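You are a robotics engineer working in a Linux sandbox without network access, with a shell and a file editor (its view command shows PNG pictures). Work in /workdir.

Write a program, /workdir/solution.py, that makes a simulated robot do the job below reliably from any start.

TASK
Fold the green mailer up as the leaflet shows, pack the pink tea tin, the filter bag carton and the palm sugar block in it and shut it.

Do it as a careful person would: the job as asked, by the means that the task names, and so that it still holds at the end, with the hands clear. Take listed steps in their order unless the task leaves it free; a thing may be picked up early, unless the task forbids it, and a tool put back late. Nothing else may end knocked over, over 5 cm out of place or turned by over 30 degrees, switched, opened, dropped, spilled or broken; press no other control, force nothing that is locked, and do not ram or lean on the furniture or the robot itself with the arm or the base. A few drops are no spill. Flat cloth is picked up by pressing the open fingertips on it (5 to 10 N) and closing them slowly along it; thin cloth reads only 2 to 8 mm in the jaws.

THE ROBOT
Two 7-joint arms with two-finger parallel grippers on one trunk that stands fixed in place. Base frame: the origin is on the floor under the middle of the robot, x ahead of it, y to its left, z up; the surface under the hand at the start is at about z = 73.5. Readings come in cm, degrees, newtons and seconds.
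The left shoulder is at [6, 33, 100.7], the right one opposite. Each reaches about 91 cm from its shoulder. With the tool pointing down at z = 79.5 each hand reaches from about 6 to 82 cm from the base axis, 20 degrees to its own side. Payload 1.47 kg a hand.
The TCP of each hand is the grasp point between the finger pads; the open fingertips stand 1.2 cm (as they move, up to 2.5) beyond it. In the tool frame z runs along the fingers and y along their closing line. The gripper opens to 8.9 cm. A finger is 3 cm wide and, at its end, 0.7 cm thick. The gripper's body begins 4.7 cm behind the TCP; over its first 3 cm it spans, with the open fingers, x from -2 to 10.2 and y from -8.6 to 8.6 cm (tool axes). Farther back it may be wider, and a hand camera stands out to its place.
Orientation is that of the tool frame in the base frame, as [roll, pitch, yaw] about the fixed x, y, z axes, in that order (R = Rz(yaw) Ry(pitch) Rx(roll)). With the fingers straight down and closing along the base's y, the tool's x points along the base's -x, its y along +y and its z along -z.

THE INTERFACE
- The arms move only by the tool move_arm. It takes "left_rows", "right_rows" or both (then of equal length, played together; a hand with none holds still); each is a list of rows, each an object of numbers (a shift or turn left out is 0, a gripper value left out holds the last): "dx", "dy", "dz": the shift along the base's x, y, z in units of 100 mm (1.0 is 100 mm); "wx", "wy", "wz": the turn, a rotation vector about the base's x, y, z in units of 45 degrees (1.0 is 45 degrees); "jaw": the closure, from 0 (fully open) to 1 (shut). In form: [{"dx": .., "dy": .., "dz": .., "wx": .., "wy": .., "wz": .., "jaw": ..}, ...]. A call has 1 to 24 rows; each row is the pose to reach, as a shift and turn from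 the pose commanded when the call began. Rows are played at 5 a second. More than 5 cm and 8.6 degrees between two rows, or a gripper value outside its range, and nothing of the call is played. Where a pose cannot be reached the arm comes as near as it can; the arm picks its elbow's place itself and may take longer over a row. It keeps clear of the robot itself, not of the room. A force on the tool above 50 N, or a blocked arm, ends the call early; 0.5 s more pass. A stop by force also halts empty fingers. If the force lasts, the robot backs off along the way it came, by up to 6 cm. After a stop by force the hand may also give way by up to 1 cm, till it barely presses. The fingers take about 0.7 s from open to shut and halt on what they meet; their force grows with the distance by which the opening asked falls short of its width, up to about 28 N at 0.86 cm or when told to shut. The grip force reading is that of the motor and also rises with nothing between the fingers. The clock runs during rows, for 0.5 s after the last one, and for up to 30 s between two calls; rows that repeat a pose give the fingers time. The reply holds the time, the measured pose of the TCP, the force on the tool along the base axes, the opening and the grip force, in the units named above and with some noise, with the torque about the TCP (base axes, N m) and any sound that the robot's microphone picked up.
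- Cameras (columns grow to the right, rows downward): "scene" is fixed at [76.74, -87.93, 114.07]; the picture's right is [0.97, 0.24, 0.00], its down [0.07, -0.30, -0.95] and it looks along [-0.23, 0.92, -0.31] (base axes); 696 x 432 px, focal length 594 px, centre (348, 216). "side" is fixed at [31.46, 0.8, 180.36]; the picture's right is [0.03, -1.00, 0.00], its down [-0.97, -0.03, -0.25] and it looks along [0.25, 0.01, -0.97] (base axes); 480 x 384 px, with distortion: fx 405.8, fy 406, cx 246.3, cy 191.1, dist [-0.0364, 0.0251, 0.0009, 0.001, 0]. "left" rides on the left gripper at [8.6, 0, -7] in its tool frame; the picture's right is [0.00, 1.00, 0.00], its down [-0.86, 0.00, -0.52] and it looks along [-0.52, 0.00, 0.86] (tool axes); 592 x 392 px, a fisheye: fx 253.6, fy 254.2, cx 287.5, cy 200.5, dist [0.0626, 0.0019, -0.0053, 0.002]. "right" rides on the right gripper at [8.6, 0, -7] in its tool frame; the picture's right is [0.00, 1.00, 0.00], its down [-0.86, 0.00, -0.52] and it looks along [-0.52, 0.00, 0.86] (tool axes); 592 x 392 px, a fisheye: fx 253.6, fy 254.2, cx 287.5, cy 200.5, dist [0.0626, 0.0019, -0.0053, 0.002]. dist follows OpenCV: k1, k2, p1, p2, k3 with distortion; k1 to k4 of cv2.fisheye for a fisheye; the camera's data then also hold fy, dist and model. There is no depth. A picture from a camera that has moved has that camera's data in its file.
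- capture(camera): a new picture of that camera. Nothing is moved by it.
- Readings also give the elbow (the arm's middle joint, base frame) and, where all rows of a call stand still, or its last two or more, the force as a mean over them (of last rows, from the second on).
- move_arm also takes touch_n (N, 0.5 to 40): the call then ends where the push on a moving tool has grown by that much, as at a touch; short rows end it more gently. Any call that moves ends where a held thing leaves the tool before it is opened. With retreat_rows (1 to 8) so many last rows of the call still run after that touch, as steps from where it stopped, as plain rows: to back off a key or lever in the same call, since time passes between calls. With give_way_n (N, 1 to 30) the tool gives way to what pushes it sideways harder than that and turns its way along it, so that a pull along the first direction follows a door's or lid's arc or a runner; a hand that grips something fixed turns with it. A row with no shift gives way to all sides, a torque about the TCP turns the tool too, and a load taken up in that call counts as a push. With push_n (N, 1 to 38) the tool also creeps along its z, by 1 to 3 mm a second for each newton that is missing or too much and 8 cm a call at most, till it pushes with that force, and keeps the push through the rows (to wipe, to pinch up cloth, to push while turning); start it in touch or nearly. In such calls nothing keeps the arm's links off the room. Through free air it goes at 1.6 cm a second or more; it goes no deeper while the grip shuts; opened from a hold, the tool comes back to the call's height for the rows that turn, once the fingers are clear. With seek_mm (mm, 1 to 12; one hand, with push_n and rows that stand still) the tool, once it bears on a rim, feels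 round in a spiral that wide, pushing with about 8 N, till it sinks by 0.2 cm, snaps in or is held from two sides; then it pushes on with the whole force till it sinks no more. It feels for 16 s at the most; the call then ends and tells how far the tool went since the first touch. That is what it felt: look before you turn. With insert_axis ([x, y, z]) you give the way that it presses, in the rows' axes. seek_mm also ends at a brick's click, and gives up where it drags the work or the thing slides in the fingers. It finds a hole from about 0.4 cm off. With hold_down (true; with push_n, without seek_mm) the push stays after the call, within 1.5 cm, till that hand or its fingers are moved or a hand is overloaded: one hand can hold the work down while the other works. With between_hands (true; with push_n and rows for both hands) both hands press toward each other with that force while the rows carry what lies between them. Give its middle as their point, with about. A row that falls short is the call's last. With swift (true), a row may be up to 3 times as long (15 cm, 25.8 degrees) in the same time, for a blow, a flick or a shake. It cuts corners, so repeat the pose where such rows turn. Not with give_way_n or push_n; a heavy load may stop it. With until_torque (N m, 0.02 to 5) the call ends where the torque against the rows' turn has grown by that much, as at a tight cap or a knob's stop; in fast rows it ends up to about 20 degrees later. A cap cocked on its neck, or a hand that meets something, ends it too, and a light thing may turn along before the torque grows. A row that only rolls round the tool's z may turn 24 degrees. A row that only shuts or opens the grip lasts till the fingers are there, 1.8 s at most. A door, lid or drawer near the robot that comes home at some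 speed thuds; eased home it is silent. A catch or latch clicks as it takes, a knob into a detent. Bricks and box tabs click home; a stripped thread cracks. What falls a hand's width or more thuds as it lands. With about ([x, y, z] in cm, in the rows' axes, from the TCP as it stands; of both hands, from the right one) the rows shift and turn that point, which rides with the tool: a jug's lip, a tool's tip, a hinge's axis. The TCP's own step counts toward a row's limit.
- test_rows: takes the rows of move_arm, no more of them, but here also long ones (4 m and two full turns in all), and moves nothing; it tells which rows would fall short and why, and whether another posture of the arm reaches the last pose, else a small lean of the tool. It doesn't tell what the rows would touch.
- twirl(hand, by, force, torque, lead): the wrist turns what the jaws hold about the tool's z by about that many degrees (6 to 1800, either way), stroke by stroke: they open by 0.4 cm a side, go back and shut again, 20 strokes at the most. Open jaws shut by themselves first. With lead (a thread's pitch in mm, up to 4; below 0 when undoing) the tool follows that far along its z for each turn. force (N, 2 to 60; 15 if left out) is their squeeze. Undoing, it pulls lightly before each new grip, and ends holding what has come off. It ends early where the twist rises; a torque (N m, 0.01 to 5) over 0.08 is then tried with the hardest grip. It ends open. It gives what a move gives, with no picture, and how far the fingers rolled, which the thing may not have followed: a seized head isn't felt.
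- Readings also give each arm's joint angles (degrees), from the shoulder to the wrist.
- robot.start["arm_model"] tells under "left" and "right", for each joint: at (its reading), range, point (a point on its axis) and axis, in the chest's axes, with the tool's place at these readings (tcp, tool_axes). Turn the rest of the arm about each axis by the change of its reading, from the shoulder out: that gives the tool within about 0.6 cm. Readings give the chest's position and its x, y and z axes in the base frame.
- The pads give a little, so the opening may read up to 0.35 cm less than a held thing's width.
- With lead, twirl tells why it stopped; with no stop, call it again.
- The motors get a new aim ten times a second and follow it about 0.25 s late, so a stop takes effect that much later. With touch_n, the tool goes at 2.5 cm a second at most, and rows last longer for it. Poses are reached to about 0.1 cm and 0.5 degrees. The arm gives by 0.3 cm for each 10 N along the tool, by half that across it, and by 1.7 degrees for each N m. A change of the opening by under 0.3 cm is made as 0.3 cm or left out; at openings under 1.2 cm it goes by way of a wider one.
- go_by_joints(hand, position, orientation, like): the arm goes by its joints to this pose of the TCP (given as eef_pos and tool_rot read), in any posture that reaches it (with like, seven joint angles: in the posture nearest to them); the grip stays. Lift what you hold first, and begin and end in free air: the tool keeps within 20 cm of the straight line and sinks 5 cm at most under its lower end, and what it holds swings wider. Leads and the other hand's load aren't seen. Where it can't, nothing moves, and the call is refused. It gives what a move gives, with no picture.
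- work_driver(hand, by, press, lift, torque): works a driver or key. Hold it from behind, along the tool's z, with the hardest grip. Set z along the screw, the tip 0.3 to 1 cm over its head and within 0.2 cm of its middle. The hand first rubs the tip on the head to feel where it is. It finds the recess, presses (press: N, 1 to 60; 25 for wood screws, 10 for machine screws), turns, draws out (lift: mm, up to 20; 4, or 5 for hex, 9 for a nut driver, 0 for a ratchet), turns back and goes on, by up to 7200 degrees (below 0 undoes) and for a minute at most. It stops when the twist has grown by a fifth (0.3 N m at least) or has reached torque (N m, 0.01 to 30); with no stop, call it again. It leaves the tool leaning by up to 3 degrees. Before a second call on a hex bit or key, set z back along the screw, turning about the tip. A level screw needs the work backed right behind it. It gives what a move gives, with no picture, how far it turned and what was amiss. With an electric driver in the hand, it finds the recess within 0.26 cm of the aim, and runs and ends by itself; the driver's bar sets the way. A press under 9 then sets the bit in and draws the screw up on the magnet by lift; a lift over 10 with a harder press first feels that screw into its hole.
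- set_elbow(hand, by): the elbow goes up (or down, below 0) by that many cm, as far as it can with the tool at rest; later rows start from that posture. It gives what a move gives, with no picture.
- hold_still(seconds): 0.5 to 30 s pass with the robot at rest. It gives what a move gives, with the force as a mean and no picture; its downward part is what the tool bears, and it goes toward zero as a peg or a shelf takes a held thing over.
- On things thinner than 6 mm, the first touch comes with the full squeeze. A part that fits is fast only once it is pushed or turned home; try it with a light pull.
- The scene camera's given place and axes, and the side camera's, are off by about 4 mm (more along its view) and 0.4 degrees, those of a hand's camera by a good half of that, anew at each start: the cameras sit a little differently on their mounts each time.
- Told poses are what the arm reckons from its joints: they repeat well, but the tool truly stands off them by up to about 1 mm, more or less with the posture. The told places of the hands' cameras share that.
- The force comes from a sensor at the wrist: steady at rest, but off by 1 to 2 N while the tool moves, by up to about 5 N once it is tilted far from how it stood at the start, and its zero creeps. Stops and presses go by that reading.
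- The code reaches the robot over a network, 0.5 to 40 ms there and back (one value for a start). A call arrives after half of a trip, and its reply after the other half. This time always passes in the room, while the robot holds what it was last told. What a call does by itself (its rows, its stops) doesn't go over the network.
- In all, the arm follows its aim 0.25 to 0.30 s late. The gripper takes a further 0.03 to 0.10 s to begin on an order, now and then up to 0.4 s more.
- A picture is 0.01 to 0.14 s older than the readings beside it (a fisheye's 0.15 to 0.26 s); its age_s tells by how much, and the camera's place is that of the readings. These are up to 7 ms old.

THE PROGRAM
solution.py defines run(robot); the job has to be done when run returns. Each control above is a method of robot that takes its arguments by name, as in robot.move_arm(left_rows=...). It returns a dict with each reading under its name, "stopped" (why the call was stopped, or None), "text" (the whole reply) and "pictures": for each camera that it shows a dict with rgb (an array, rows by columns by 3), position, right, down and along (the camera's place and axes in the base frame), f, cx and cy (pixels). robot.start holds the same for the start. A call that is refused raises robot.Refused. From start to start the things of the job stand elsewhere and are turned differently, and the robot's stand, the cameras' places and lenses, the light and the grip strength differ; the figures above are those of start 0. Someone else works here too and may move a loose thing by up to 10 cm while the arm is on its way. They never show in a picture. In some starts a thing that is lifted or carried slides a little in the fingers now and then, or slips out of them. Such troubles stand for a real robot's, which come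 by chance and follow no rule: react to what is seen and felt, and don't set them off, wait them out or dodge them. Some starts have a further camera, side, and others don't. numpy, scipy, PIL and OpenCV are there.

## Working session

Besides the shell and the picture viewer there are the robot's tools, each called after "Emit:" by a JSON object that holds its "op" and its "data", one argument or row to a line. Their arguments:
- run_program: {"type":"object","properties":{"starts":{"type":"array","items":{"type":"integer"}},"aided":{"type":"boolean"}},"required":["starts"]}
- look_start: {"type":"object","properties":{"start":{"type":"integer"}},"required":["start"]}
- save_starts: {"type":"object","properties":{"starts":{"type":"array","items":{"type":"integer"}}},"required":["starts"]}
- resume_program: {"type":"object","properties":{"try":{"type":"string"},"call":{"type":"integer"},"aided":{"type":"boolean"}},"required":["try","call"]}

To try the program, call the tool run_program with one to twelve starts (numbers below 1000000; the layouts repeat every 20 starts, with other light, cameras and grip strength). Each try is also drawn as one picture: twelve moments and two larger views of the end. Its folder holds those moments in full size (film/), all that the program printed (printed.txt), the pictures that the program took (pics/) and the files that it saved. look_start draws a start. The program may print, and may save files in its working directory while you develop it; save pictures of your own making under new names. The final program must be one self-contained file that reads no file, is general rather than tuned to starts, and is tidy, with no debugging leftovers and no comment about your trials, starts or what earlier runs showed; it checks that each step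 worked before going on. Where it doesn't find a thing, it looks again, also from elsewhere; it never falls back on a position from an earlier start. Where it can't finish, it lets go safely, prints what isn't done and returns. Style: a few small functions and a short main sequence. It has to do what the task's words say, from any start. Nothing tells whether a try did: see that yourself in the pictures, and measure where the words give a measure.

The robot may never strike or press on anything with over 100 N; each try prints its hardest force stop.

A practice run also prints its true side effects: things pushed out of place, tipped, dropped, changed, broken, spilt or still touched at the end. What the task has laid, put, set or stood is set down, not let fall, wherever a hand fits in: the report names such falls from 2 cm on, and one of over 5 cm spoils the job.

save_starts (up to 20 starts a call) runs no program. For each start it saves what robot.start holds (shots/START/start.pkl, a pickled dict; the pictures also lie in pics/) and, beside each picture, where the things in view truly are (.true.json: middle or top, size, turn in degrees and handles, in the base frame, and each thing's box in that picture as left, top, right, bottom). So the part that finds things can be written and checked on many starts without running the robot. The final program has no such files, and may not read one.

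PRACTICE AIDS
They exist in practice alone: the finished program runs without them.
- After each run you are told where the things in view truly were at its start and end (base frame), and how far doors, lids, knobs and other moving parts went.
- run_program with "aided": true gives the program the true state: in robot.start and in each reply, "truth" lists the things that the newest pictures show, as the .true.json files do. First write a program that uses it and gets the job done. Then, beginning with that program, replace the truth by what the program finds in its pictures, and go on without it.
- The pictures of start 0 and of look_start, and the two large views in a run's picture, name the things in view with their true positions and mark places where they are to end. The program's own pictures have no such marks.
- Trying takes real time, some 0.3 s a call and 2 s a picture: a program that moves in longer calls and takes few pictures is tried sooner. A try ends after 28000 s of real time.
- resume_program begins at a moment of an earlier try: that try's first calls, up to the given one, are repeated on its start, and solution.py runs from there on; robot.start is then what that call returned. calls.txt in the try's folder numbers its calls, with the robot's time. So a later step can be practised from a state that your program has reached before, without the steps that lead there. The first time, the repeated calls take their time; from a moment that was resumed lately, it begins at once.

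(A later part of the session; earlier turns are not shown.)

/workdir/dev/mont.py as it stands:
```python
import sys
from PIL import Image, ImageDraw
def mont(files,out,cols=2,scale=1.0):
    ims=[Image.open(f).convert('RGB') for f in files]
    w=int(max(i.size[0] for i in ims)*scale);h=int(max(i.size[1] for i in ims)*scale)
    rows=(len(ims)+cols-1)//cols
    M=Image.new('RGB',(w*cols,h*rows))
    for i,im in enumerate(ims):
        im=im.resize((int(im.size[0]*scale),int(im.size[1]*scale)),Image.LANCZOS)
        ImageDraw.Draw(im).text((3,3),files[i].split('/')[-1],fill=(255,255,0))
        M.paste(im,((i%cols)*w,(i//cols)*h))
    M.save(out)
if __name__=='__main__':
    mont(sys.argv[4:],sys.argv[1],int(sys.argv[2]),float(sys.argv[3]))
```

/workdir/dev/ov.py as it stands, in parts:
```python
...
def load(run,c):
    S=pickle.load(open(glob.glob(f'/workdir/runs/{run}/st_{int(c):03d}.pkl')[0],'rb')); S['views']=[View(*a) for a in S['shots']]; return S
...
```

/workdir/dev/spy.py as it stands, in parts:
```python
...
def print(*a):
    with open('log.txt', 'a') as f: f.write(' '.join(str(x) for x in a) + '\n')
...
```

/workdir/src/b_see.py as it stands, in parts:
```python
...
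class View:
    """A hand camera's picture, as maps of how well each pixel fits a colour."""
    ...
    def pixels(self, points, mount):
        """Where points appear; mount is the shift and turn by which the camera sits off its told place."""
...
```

```bash
cd /workdir; ls runs/064_start32/pics | grep -E "^(17[6-9]|18|190)" ; python3 dev/mont.py /tmp/m.png 2 1.0 runs/064_start32/pics/188_scene.png runs/064_start32/pics/189_left.png runs/064_start32/pics/190_right.png runs/064_start32/pics/177_right.png; python3 - <<'E'
import pickle
S=pickle.load(open('/workdir/runs/064_start32/st_177.pkl','rb'))
r=S['reply']
for k in r:
    if k!='text' and k!='truth' and k!='arm_model': print(k,r[k])
E
```

```text
179_left.json
179_left.png
180_right.json
180_right.png
189_left.json
189_left.png
190_right.json
190_right.png
stopped None
time 290.5
left_eef_pos [47.7, 42.4, 87.61]
left_tool_rot [157.9, 20.5, 42.5]
left_force [-0.3, 0.4, -0.6]
left_moment [-0.07, -0.05, 0.02]
left_opening 0.0
left_grip_force 19.7
left_joint angles [-10.9, 8.2, -15.2, 124.6, 32.4, 64.9, 1.8]
left_elbow [14.79, 36.08, 129.01]
right_eef_pos [42.73, 14.87, 78.89]
right_tool_rot [179.8, 24.9, -88.2]
right_force [0.1, 0.7, 0.1]
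right_moment [-0.05, 0.0, -0.06]
right_opening 0.27
right_grip_force 25.3
right_joint angles [52.8, 31.1, -2.7, 111.2, 45.1, 25.4, 99.7]
right_elbow [18.09, -17.48, 123.09]
chest position [-0.01, -0.0, 100.71]
chest axes [[1.0, 0.0, 0.0], [0.0, 1.0, 0.0], [0.0, 0.0, 1.0]]
right joints allow a turn about the tool's z of [80.0, -350.0]
taken 
left joints allow a turn about the tool's z of [180.0, -170.0]
left_mean force [0.54, 0.68, 0.22]
left_still pressing with 28
right_mean force [-0.95, 0.48, -0.01]
stopped in row 5 (right hand) the force on the tool changed by as much as was asked; the commanded pose now lies on the row's line, as far along as the tool got
stopped in row 4 (right hand) the force on the tool changed by as much as was asked; the commanded pose now lies on the row's line, as far along as the tool got
right_still pressing with 22
stopped in row 5 (left hand) the force on the tool changed by as much as was asked; the commanded pose now lies on the row's line, as far along as the tool got
stopped in row 9 (left hand) the force on the tool changed by as much as was asked; the commanded pose now lies on the row's line, as far along as the tool got
stopped in row 13 (left hand) the held thing left the tool; the commanded pose is now the measured oneTraceback (most recent call last):
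  File "/workdir/dev/mont.py", line 14, in <module>
    mont(sys.argv[4:],sys.argv[1],int(sys.argv[2]),float(sys.argv[3]))
    ~~~~^^^^^^^^^^^^^^^^^^^^^^^^^^^^^^^^^^^^^^^^^^^^^^^^^^^^^^^^^^^^^^
  File "/workdir/dev/mont.py", line 4, in mont
    ims=[Image.open(f).convert('RGB') for f in files]
         ~~~~~~~~~~^^^
    fp = builtins.open(filename, "rb")
FileNotFoundError: [Errno 2] No such file or directory: 'runs/064_start32/pics/188_scene.png'
```

View /tmp/m.png

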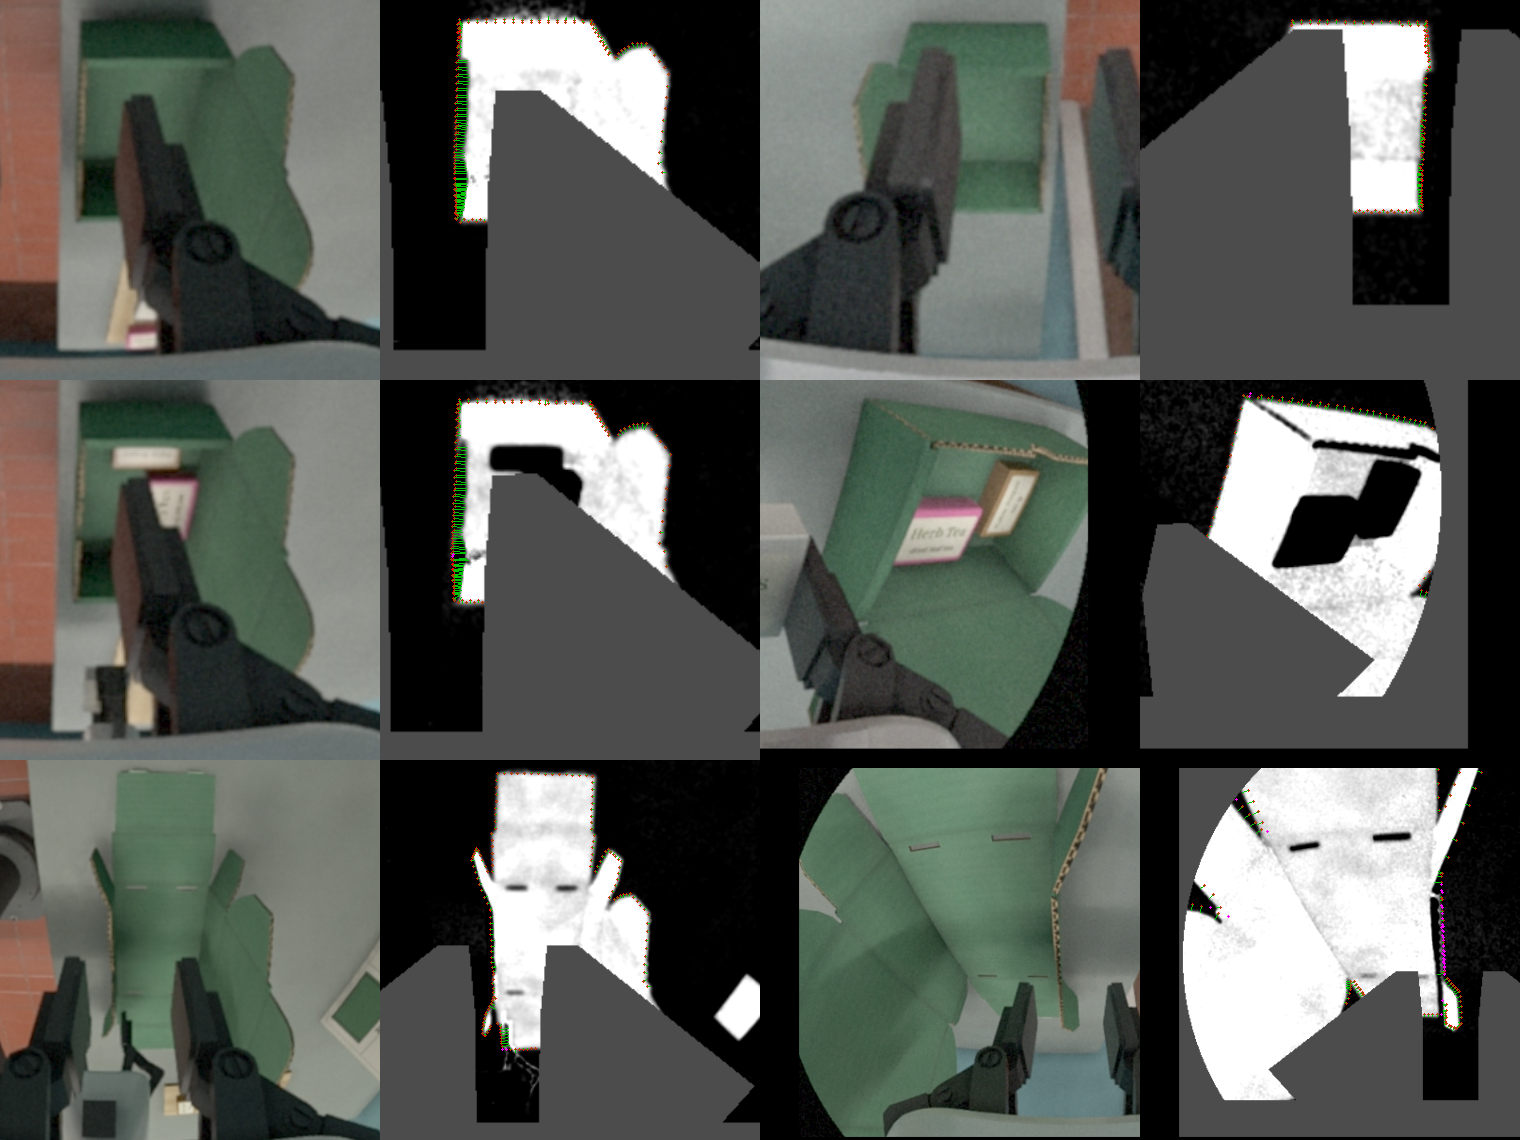

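```bash
cd /workdir; ls runs/064_start32/pics | grep png | sed -n '20,60p' | tr '\n' ' '; python3 dev/mont.py /tmp/m.png 2 1.0 runs/064_start32/pics/191_scene.png runs/064_start32/pics/192_left.png runs/064_start32/pics/193_right.png runs/064_start32/pics/190_right.png
```

```text
063_right.png 072_left.png 073_right.png 078_left.png 079_right.png 088_left.png 089_right.png 094_left.png 095_right.png 098_left.png 099_right.png 101_left.png 102_right.png 104_left.png 105_right.png 110_left.png 111_right.png 115_right.png 128_left.png 129_right.png 137_left.png 138_right.png 142_left.png 143_right.png 145_left.png 146_right.png 149_left.png 160_left.png 161_right.png 170_left.png 171_right.png 174_left.png 175_right.png 179_left.png 180_right.png 189_left.png 190_right.png 192_left.png 193_right.png 195_left.png 196_right.png Traceback (most recent call last):
  File "/workdir/dev/mont.py", line 14, in <module>
    mont(sys.argv[4:],sys.argv[1],int(sys.argv[2]),float(sys.argv[3]))
    ~~~~^^^^^^^^^^^^^^^^^^^^^^^^^^^^^^^^^^^^^^^^^^^^^^^^^^^^^^^^^^^^^^
  File "/workdir/dev/mont.py", line 4, in mont
    ims=[Image.open(f).convert('RGB') for f in files]
         ~~~~~~~~~~^^^
    fp = builtins.open(filename, "rb")
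FileNotFoundError: [Errno 2] No such file or directory: 'runs/064_start32/pics/191_scene.png'
```

```bash
cd /workdir; ls runs/064_start32/pics | grep scene.png | tr '\n' ' '; f=$(ls runs/064_start32/pics/*scene.png | sed -n 2p); n=$(basename $f | cut -c1-3); python3 dev/mont.py /tmp/m.png 2 1.0 $f runs/064_start32/pics/$((10#$n+1))_left.png runs/064_start32/pics/$((10#$n+2))_right.png
```

```text
000_scene.png 223_scene.png 240_scene.png 256_scene.png 272_scene.png 291_scene.png 296_scene.png 
```

View /tmp/m.png

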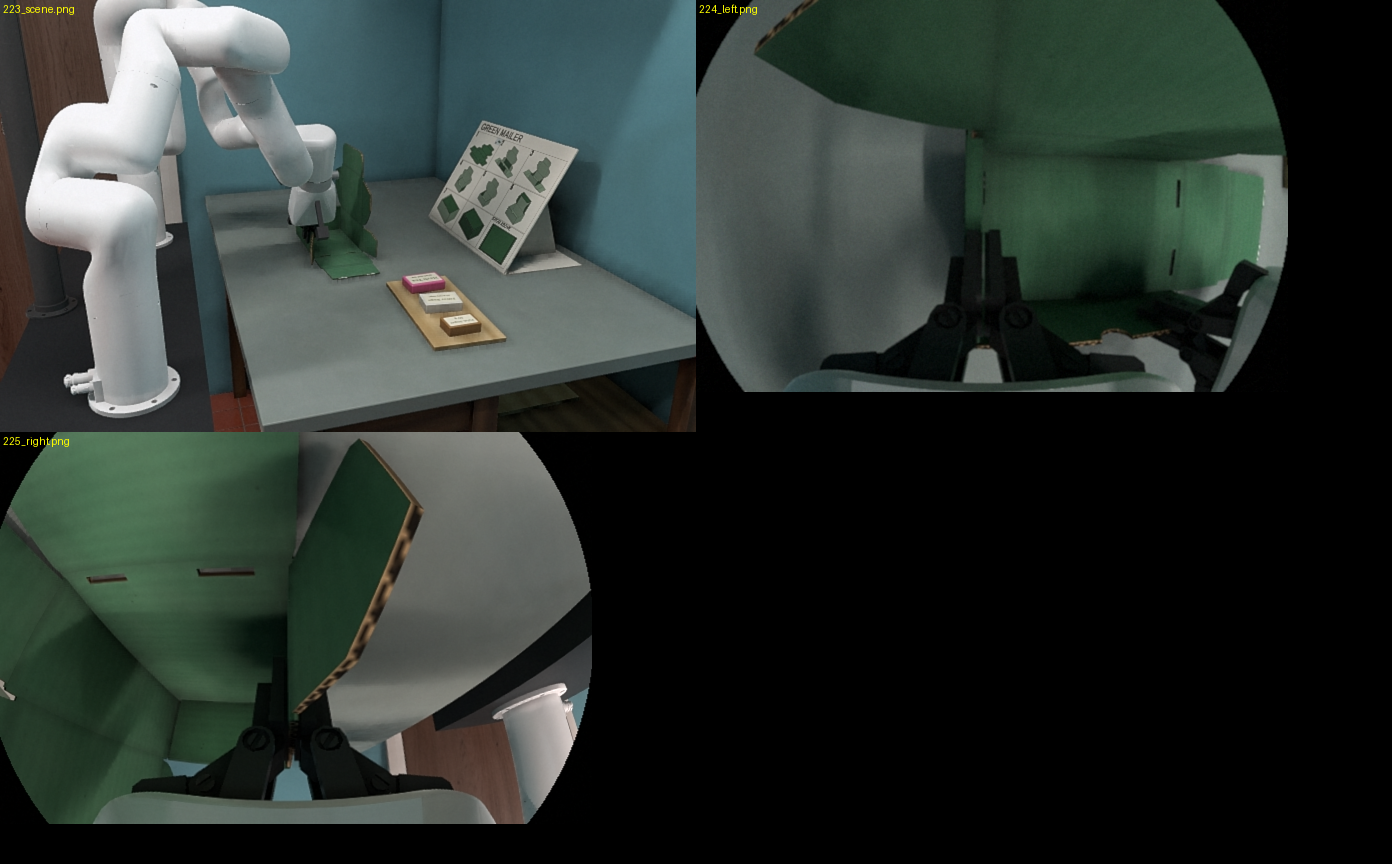

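```bash
cd /workdir; cat dev/v4.py | head -40; cat dev/v1.py | head -20; grep -E "good|pack" runs/064_start39/log.txt | head -24 | cut -c1-150; grep -E "good" runs/064_start31/log.txt | cut -c1-150
```

```text
exec(open('/workdir/dev/v1.py').read())
Z={h:np.zeros(6) for h in HANDS}
def rep(tag,v,mounts,T,reach,off=(0,0),dz=0):
    o=tag
    for n,g in GOODS.items():
        if n not in T: continue
        t=T[n]; z=t['centre'][2]-g['size'][2]/2
        t0=time.time(); f=find_good(v,mounts,g,np.r_[t['centre'][0]+off[0],t['centre'][1]+off[1],0,z+dz],reach)
        o+=f" | {n[:4]} s{find_good.last[0]:.2f} q{find_good.last[1]:.2f} "+('none' if f is None else ' '.join(f'{x:.1f}' for x in (*(f[:2]-t['centre'][:2]),wrap(2*(f[2]-t['yaw']))/2,f[3]-z)))
    print(o,f'{time.time()-t0:.2f}s')
if __name__=='__main__':
  for s in range(0,20,2):
    p=pic(f'/workdir/shots/{s}/pics/000_right.png'); T=truth(f'/workdir/shots/{s}/pics/000_right.true.json')
    rep(str(s),View('right',p,table_colour(p),[]),Z,T,20,(5,8))
  for run,st,ns in (('061_start3',172,(208,211,213)),('061_start10',212,(251,254,256))):
    S=pickle.load(open(f'/workdir/runs/{run}/st_{st}.pkl','rb'))
    for n in ns: rep(str(n),View('right',pic(f'/workdir/runs/{run}/pics/{n}_right.png'),S['greys']['right'],[]),S['mounts'],S['truth'],12)
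import sys,json,glob,pickle,time
exec(open('/workdir/src/a_geom.py').read()+open('/workdir/src/b_see.py').read())
def truth(pat):
    T={}
    for f in glob.glob(pat):
        for t in json.load(open(f))['things']: T[t['name']]=t
    return T
def overlay(view,st,rgb,k=1):
    im=cv2.resize(rgb[...,::-1].copy(),None,fx=k,fy=k,interpolation=cv2.INTER_CUBIC)
    for f in mailer(st,view.eye): cv2.polylines(im,[(((view.pixels(f,st[view.hand])+.5)*k-.5)*16).astype(np.int32)],True,(0,0,255),1,cv2.LINE_AA,4)
    return im
def pic(path):
    from PIL import Image
    c=json.load(open(path[:-4]+'.json')); c['rgb']=np.array(Image.open(path).convert('RGB')); return c
#264 good palm s 0.88,0.81 0.1,0.1,0.3,0.0 ([67.3, -2.3, 75.3], 0)
#267 good palm s 0.87,0.89 0.0,0.0,-0.4,0.1 ([67.3, -2.3, 75.3], 0)
#269 good palm s 0.86,0.90 -0.0,-0.0,0.1,-0.1 ([67.3, -2.3, 75.3], 0)
#292 498s pack [48.4,18.7,-89.9] q0.85 err[-0.02,0.22 0.1]
#292 good palm s 0.87,0.85 0.1,-0.0,0.4,0.0 ([48.5, 24.2, 74.7], 0)
step pack palm sugar block True #292
#299 good pink t 0.87,0.87 0.2,-0.0,-0.3,0.1 ([62.0, -19.5, 75.4], 0)
#302 good pink t 0.82,0.72 -0.0,-0.1,-0.2,0.0 ([62.0, -19.5, 75.4], 0)
#304 good pink t 0.72,0.90 -0.1,-0.5,0.5,0.0 ([62.0, -19.5, 75.4], 0)
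#324 539s pack [48.4,18.8,-89.5] q0.79 err[-0.06,0.20 0.5]
#324 good pink t 0.89,0.87 0.3,0.1,-0.2,-0.0 ([51.0, 17.6, 74.8], 0)
step pack pink tea tin True #324
#331 good filter 0.86,0.91 0.1,0.0,-0.4,0.2 ([64.7, -10.9, 75.3], 0)
#334 good filter 0.89,0.94 -0.1,-0.1,-0.4,0.3 ([64.7, -10.9, 75.3], 0)
#336 good filter 0.87,0.86 -0.1,-0.1,-0.4,0.1 ([64.7, -10.9, 75.3], 0)
#356 582s pack [48.4,18.8,-89.8] q0.83 err[-0.06,0.20 0.2]
#356 good filter 0.54,0.49 none ([45.9, 17.5, 74.7], 0)
   TROUBLE 356 the filter bag carton is not in its place ['run', 'attempt', 'attempt', 'pack']
pack: the filter bag carton is not in its place
#371 good filter 0.48,0.05 none ([45.9, 17.5, 74.7], 0)
#373 good filter 0.57,0.40 none ([45.9, 17.5, 74.7], 0)
#375 good filter 0.51,0.15 none ([45.9, 17.5, 74.7], 0)
#377 good filter 0.43,0.00 none ([45.9, 17.5, 74.7], 0)
#379 good filter 0.56,0.92 0.1,-0.0,0.2,0.8 ([45.9, 17.5, 74.7], 0)
#257 good palm s 0.88,0.81 0.0,-0.0,-1.3,0.0 ([57.3, -8.9, 75.3], 0)
#260 good palm s 0.85,0.89 0.0,-0.1,-0.8,0.0 ([57.3, -8.9, 75.3], 0)
#262 good palm s 0.82,0.84 -0.0,-0.1,1.7,0.1 ([57.3, -8.9, 75.3], 0)
#285 good palm s 0.86,0.85 0.1,0.1,-0.5,0.0 ([50.4, 22.1, 74.7], 0)
#292 good pink t 0.84,0.87 0.2,-0.1,-0.8,0.1 ([56.9, -26.9, 75.4], 0)
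#295 good pink t 0.84,0.83 0.0,-0.1,2.4,0.1 ([56.9, -26.9, 75.4], 0)
#297 good pink t 0.70,0.74 0.0,-0.2,1.8,0.2 ([56.9, -26.9, 75.4], 0)
#316 good pink t 0.88,0.88 0.2,-0.0,-0.3,-0.0 ([53.3, 15.2, 74.8], 0)
#323 good filter 0.88,0.92 0.2,-0.1,-0.6,0.2 ([57.1, -17.9, 75.3], 0)
#326 good filter 0.89,0.94 0.0,-0.1,-0.3,0.4 ([57.1, -17.9, 75.3], 0)
#328 good filter 0.83,0.89 0.0,-0.1,-0.7,0.2 ([57.1, -17.9, 75.3], 0)
#347 good filter 0.55,0.91 0.3,-0.1,-0.0,0.1 ([48.0, 15.1, 74.7], 0)
```

```bash
cd /workdir; cat > dev/v6.py <<'E'
"""shows the in-box views: python3 dev/v6.py RUN:CALL ..."""
import sys
exec(open('/workdir/dev/v1.py').read()+open('/workdir/src/c_arms.py').read())
rows=[]
for a in sys.argv[1:]:
    d,c=a.split(':'); S=pickle.load(open(f'/workdir/runs/{d}/st_{int(c):03d}.pkl','rb')); sh=S['shots'][-1]; V=View(*sh)
    p=V.pixels(np.array([[*S['frame'][:2],75.0]]),S['mounts'][V.hand])[0].astype(int)
    def crop(im): return cv2.resize(cv2.getRectSubPix(np.ascontiguousarray(im),(150,110),tuple(map(float,p))),None,fx=3,fy=3,interpolation=cv2.INTER_CUBIC)
    g=lambda m: np.dstack([np.uint8(np.nan_to_num(m).clip(0,1)*255)]*3)
    rows.append(np.hstack([crop(sh[1]['rgb']),crop(g((V.white+2)/3)),crop(g(V.pink))]))
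cv2.imwrite('/tmp/m.png',np.vstack(rows)[...,::-1])
E
python3 dev/v6.py 064_start39:356 064_start31:347 064_start39:324
```

```text
(no output)
```

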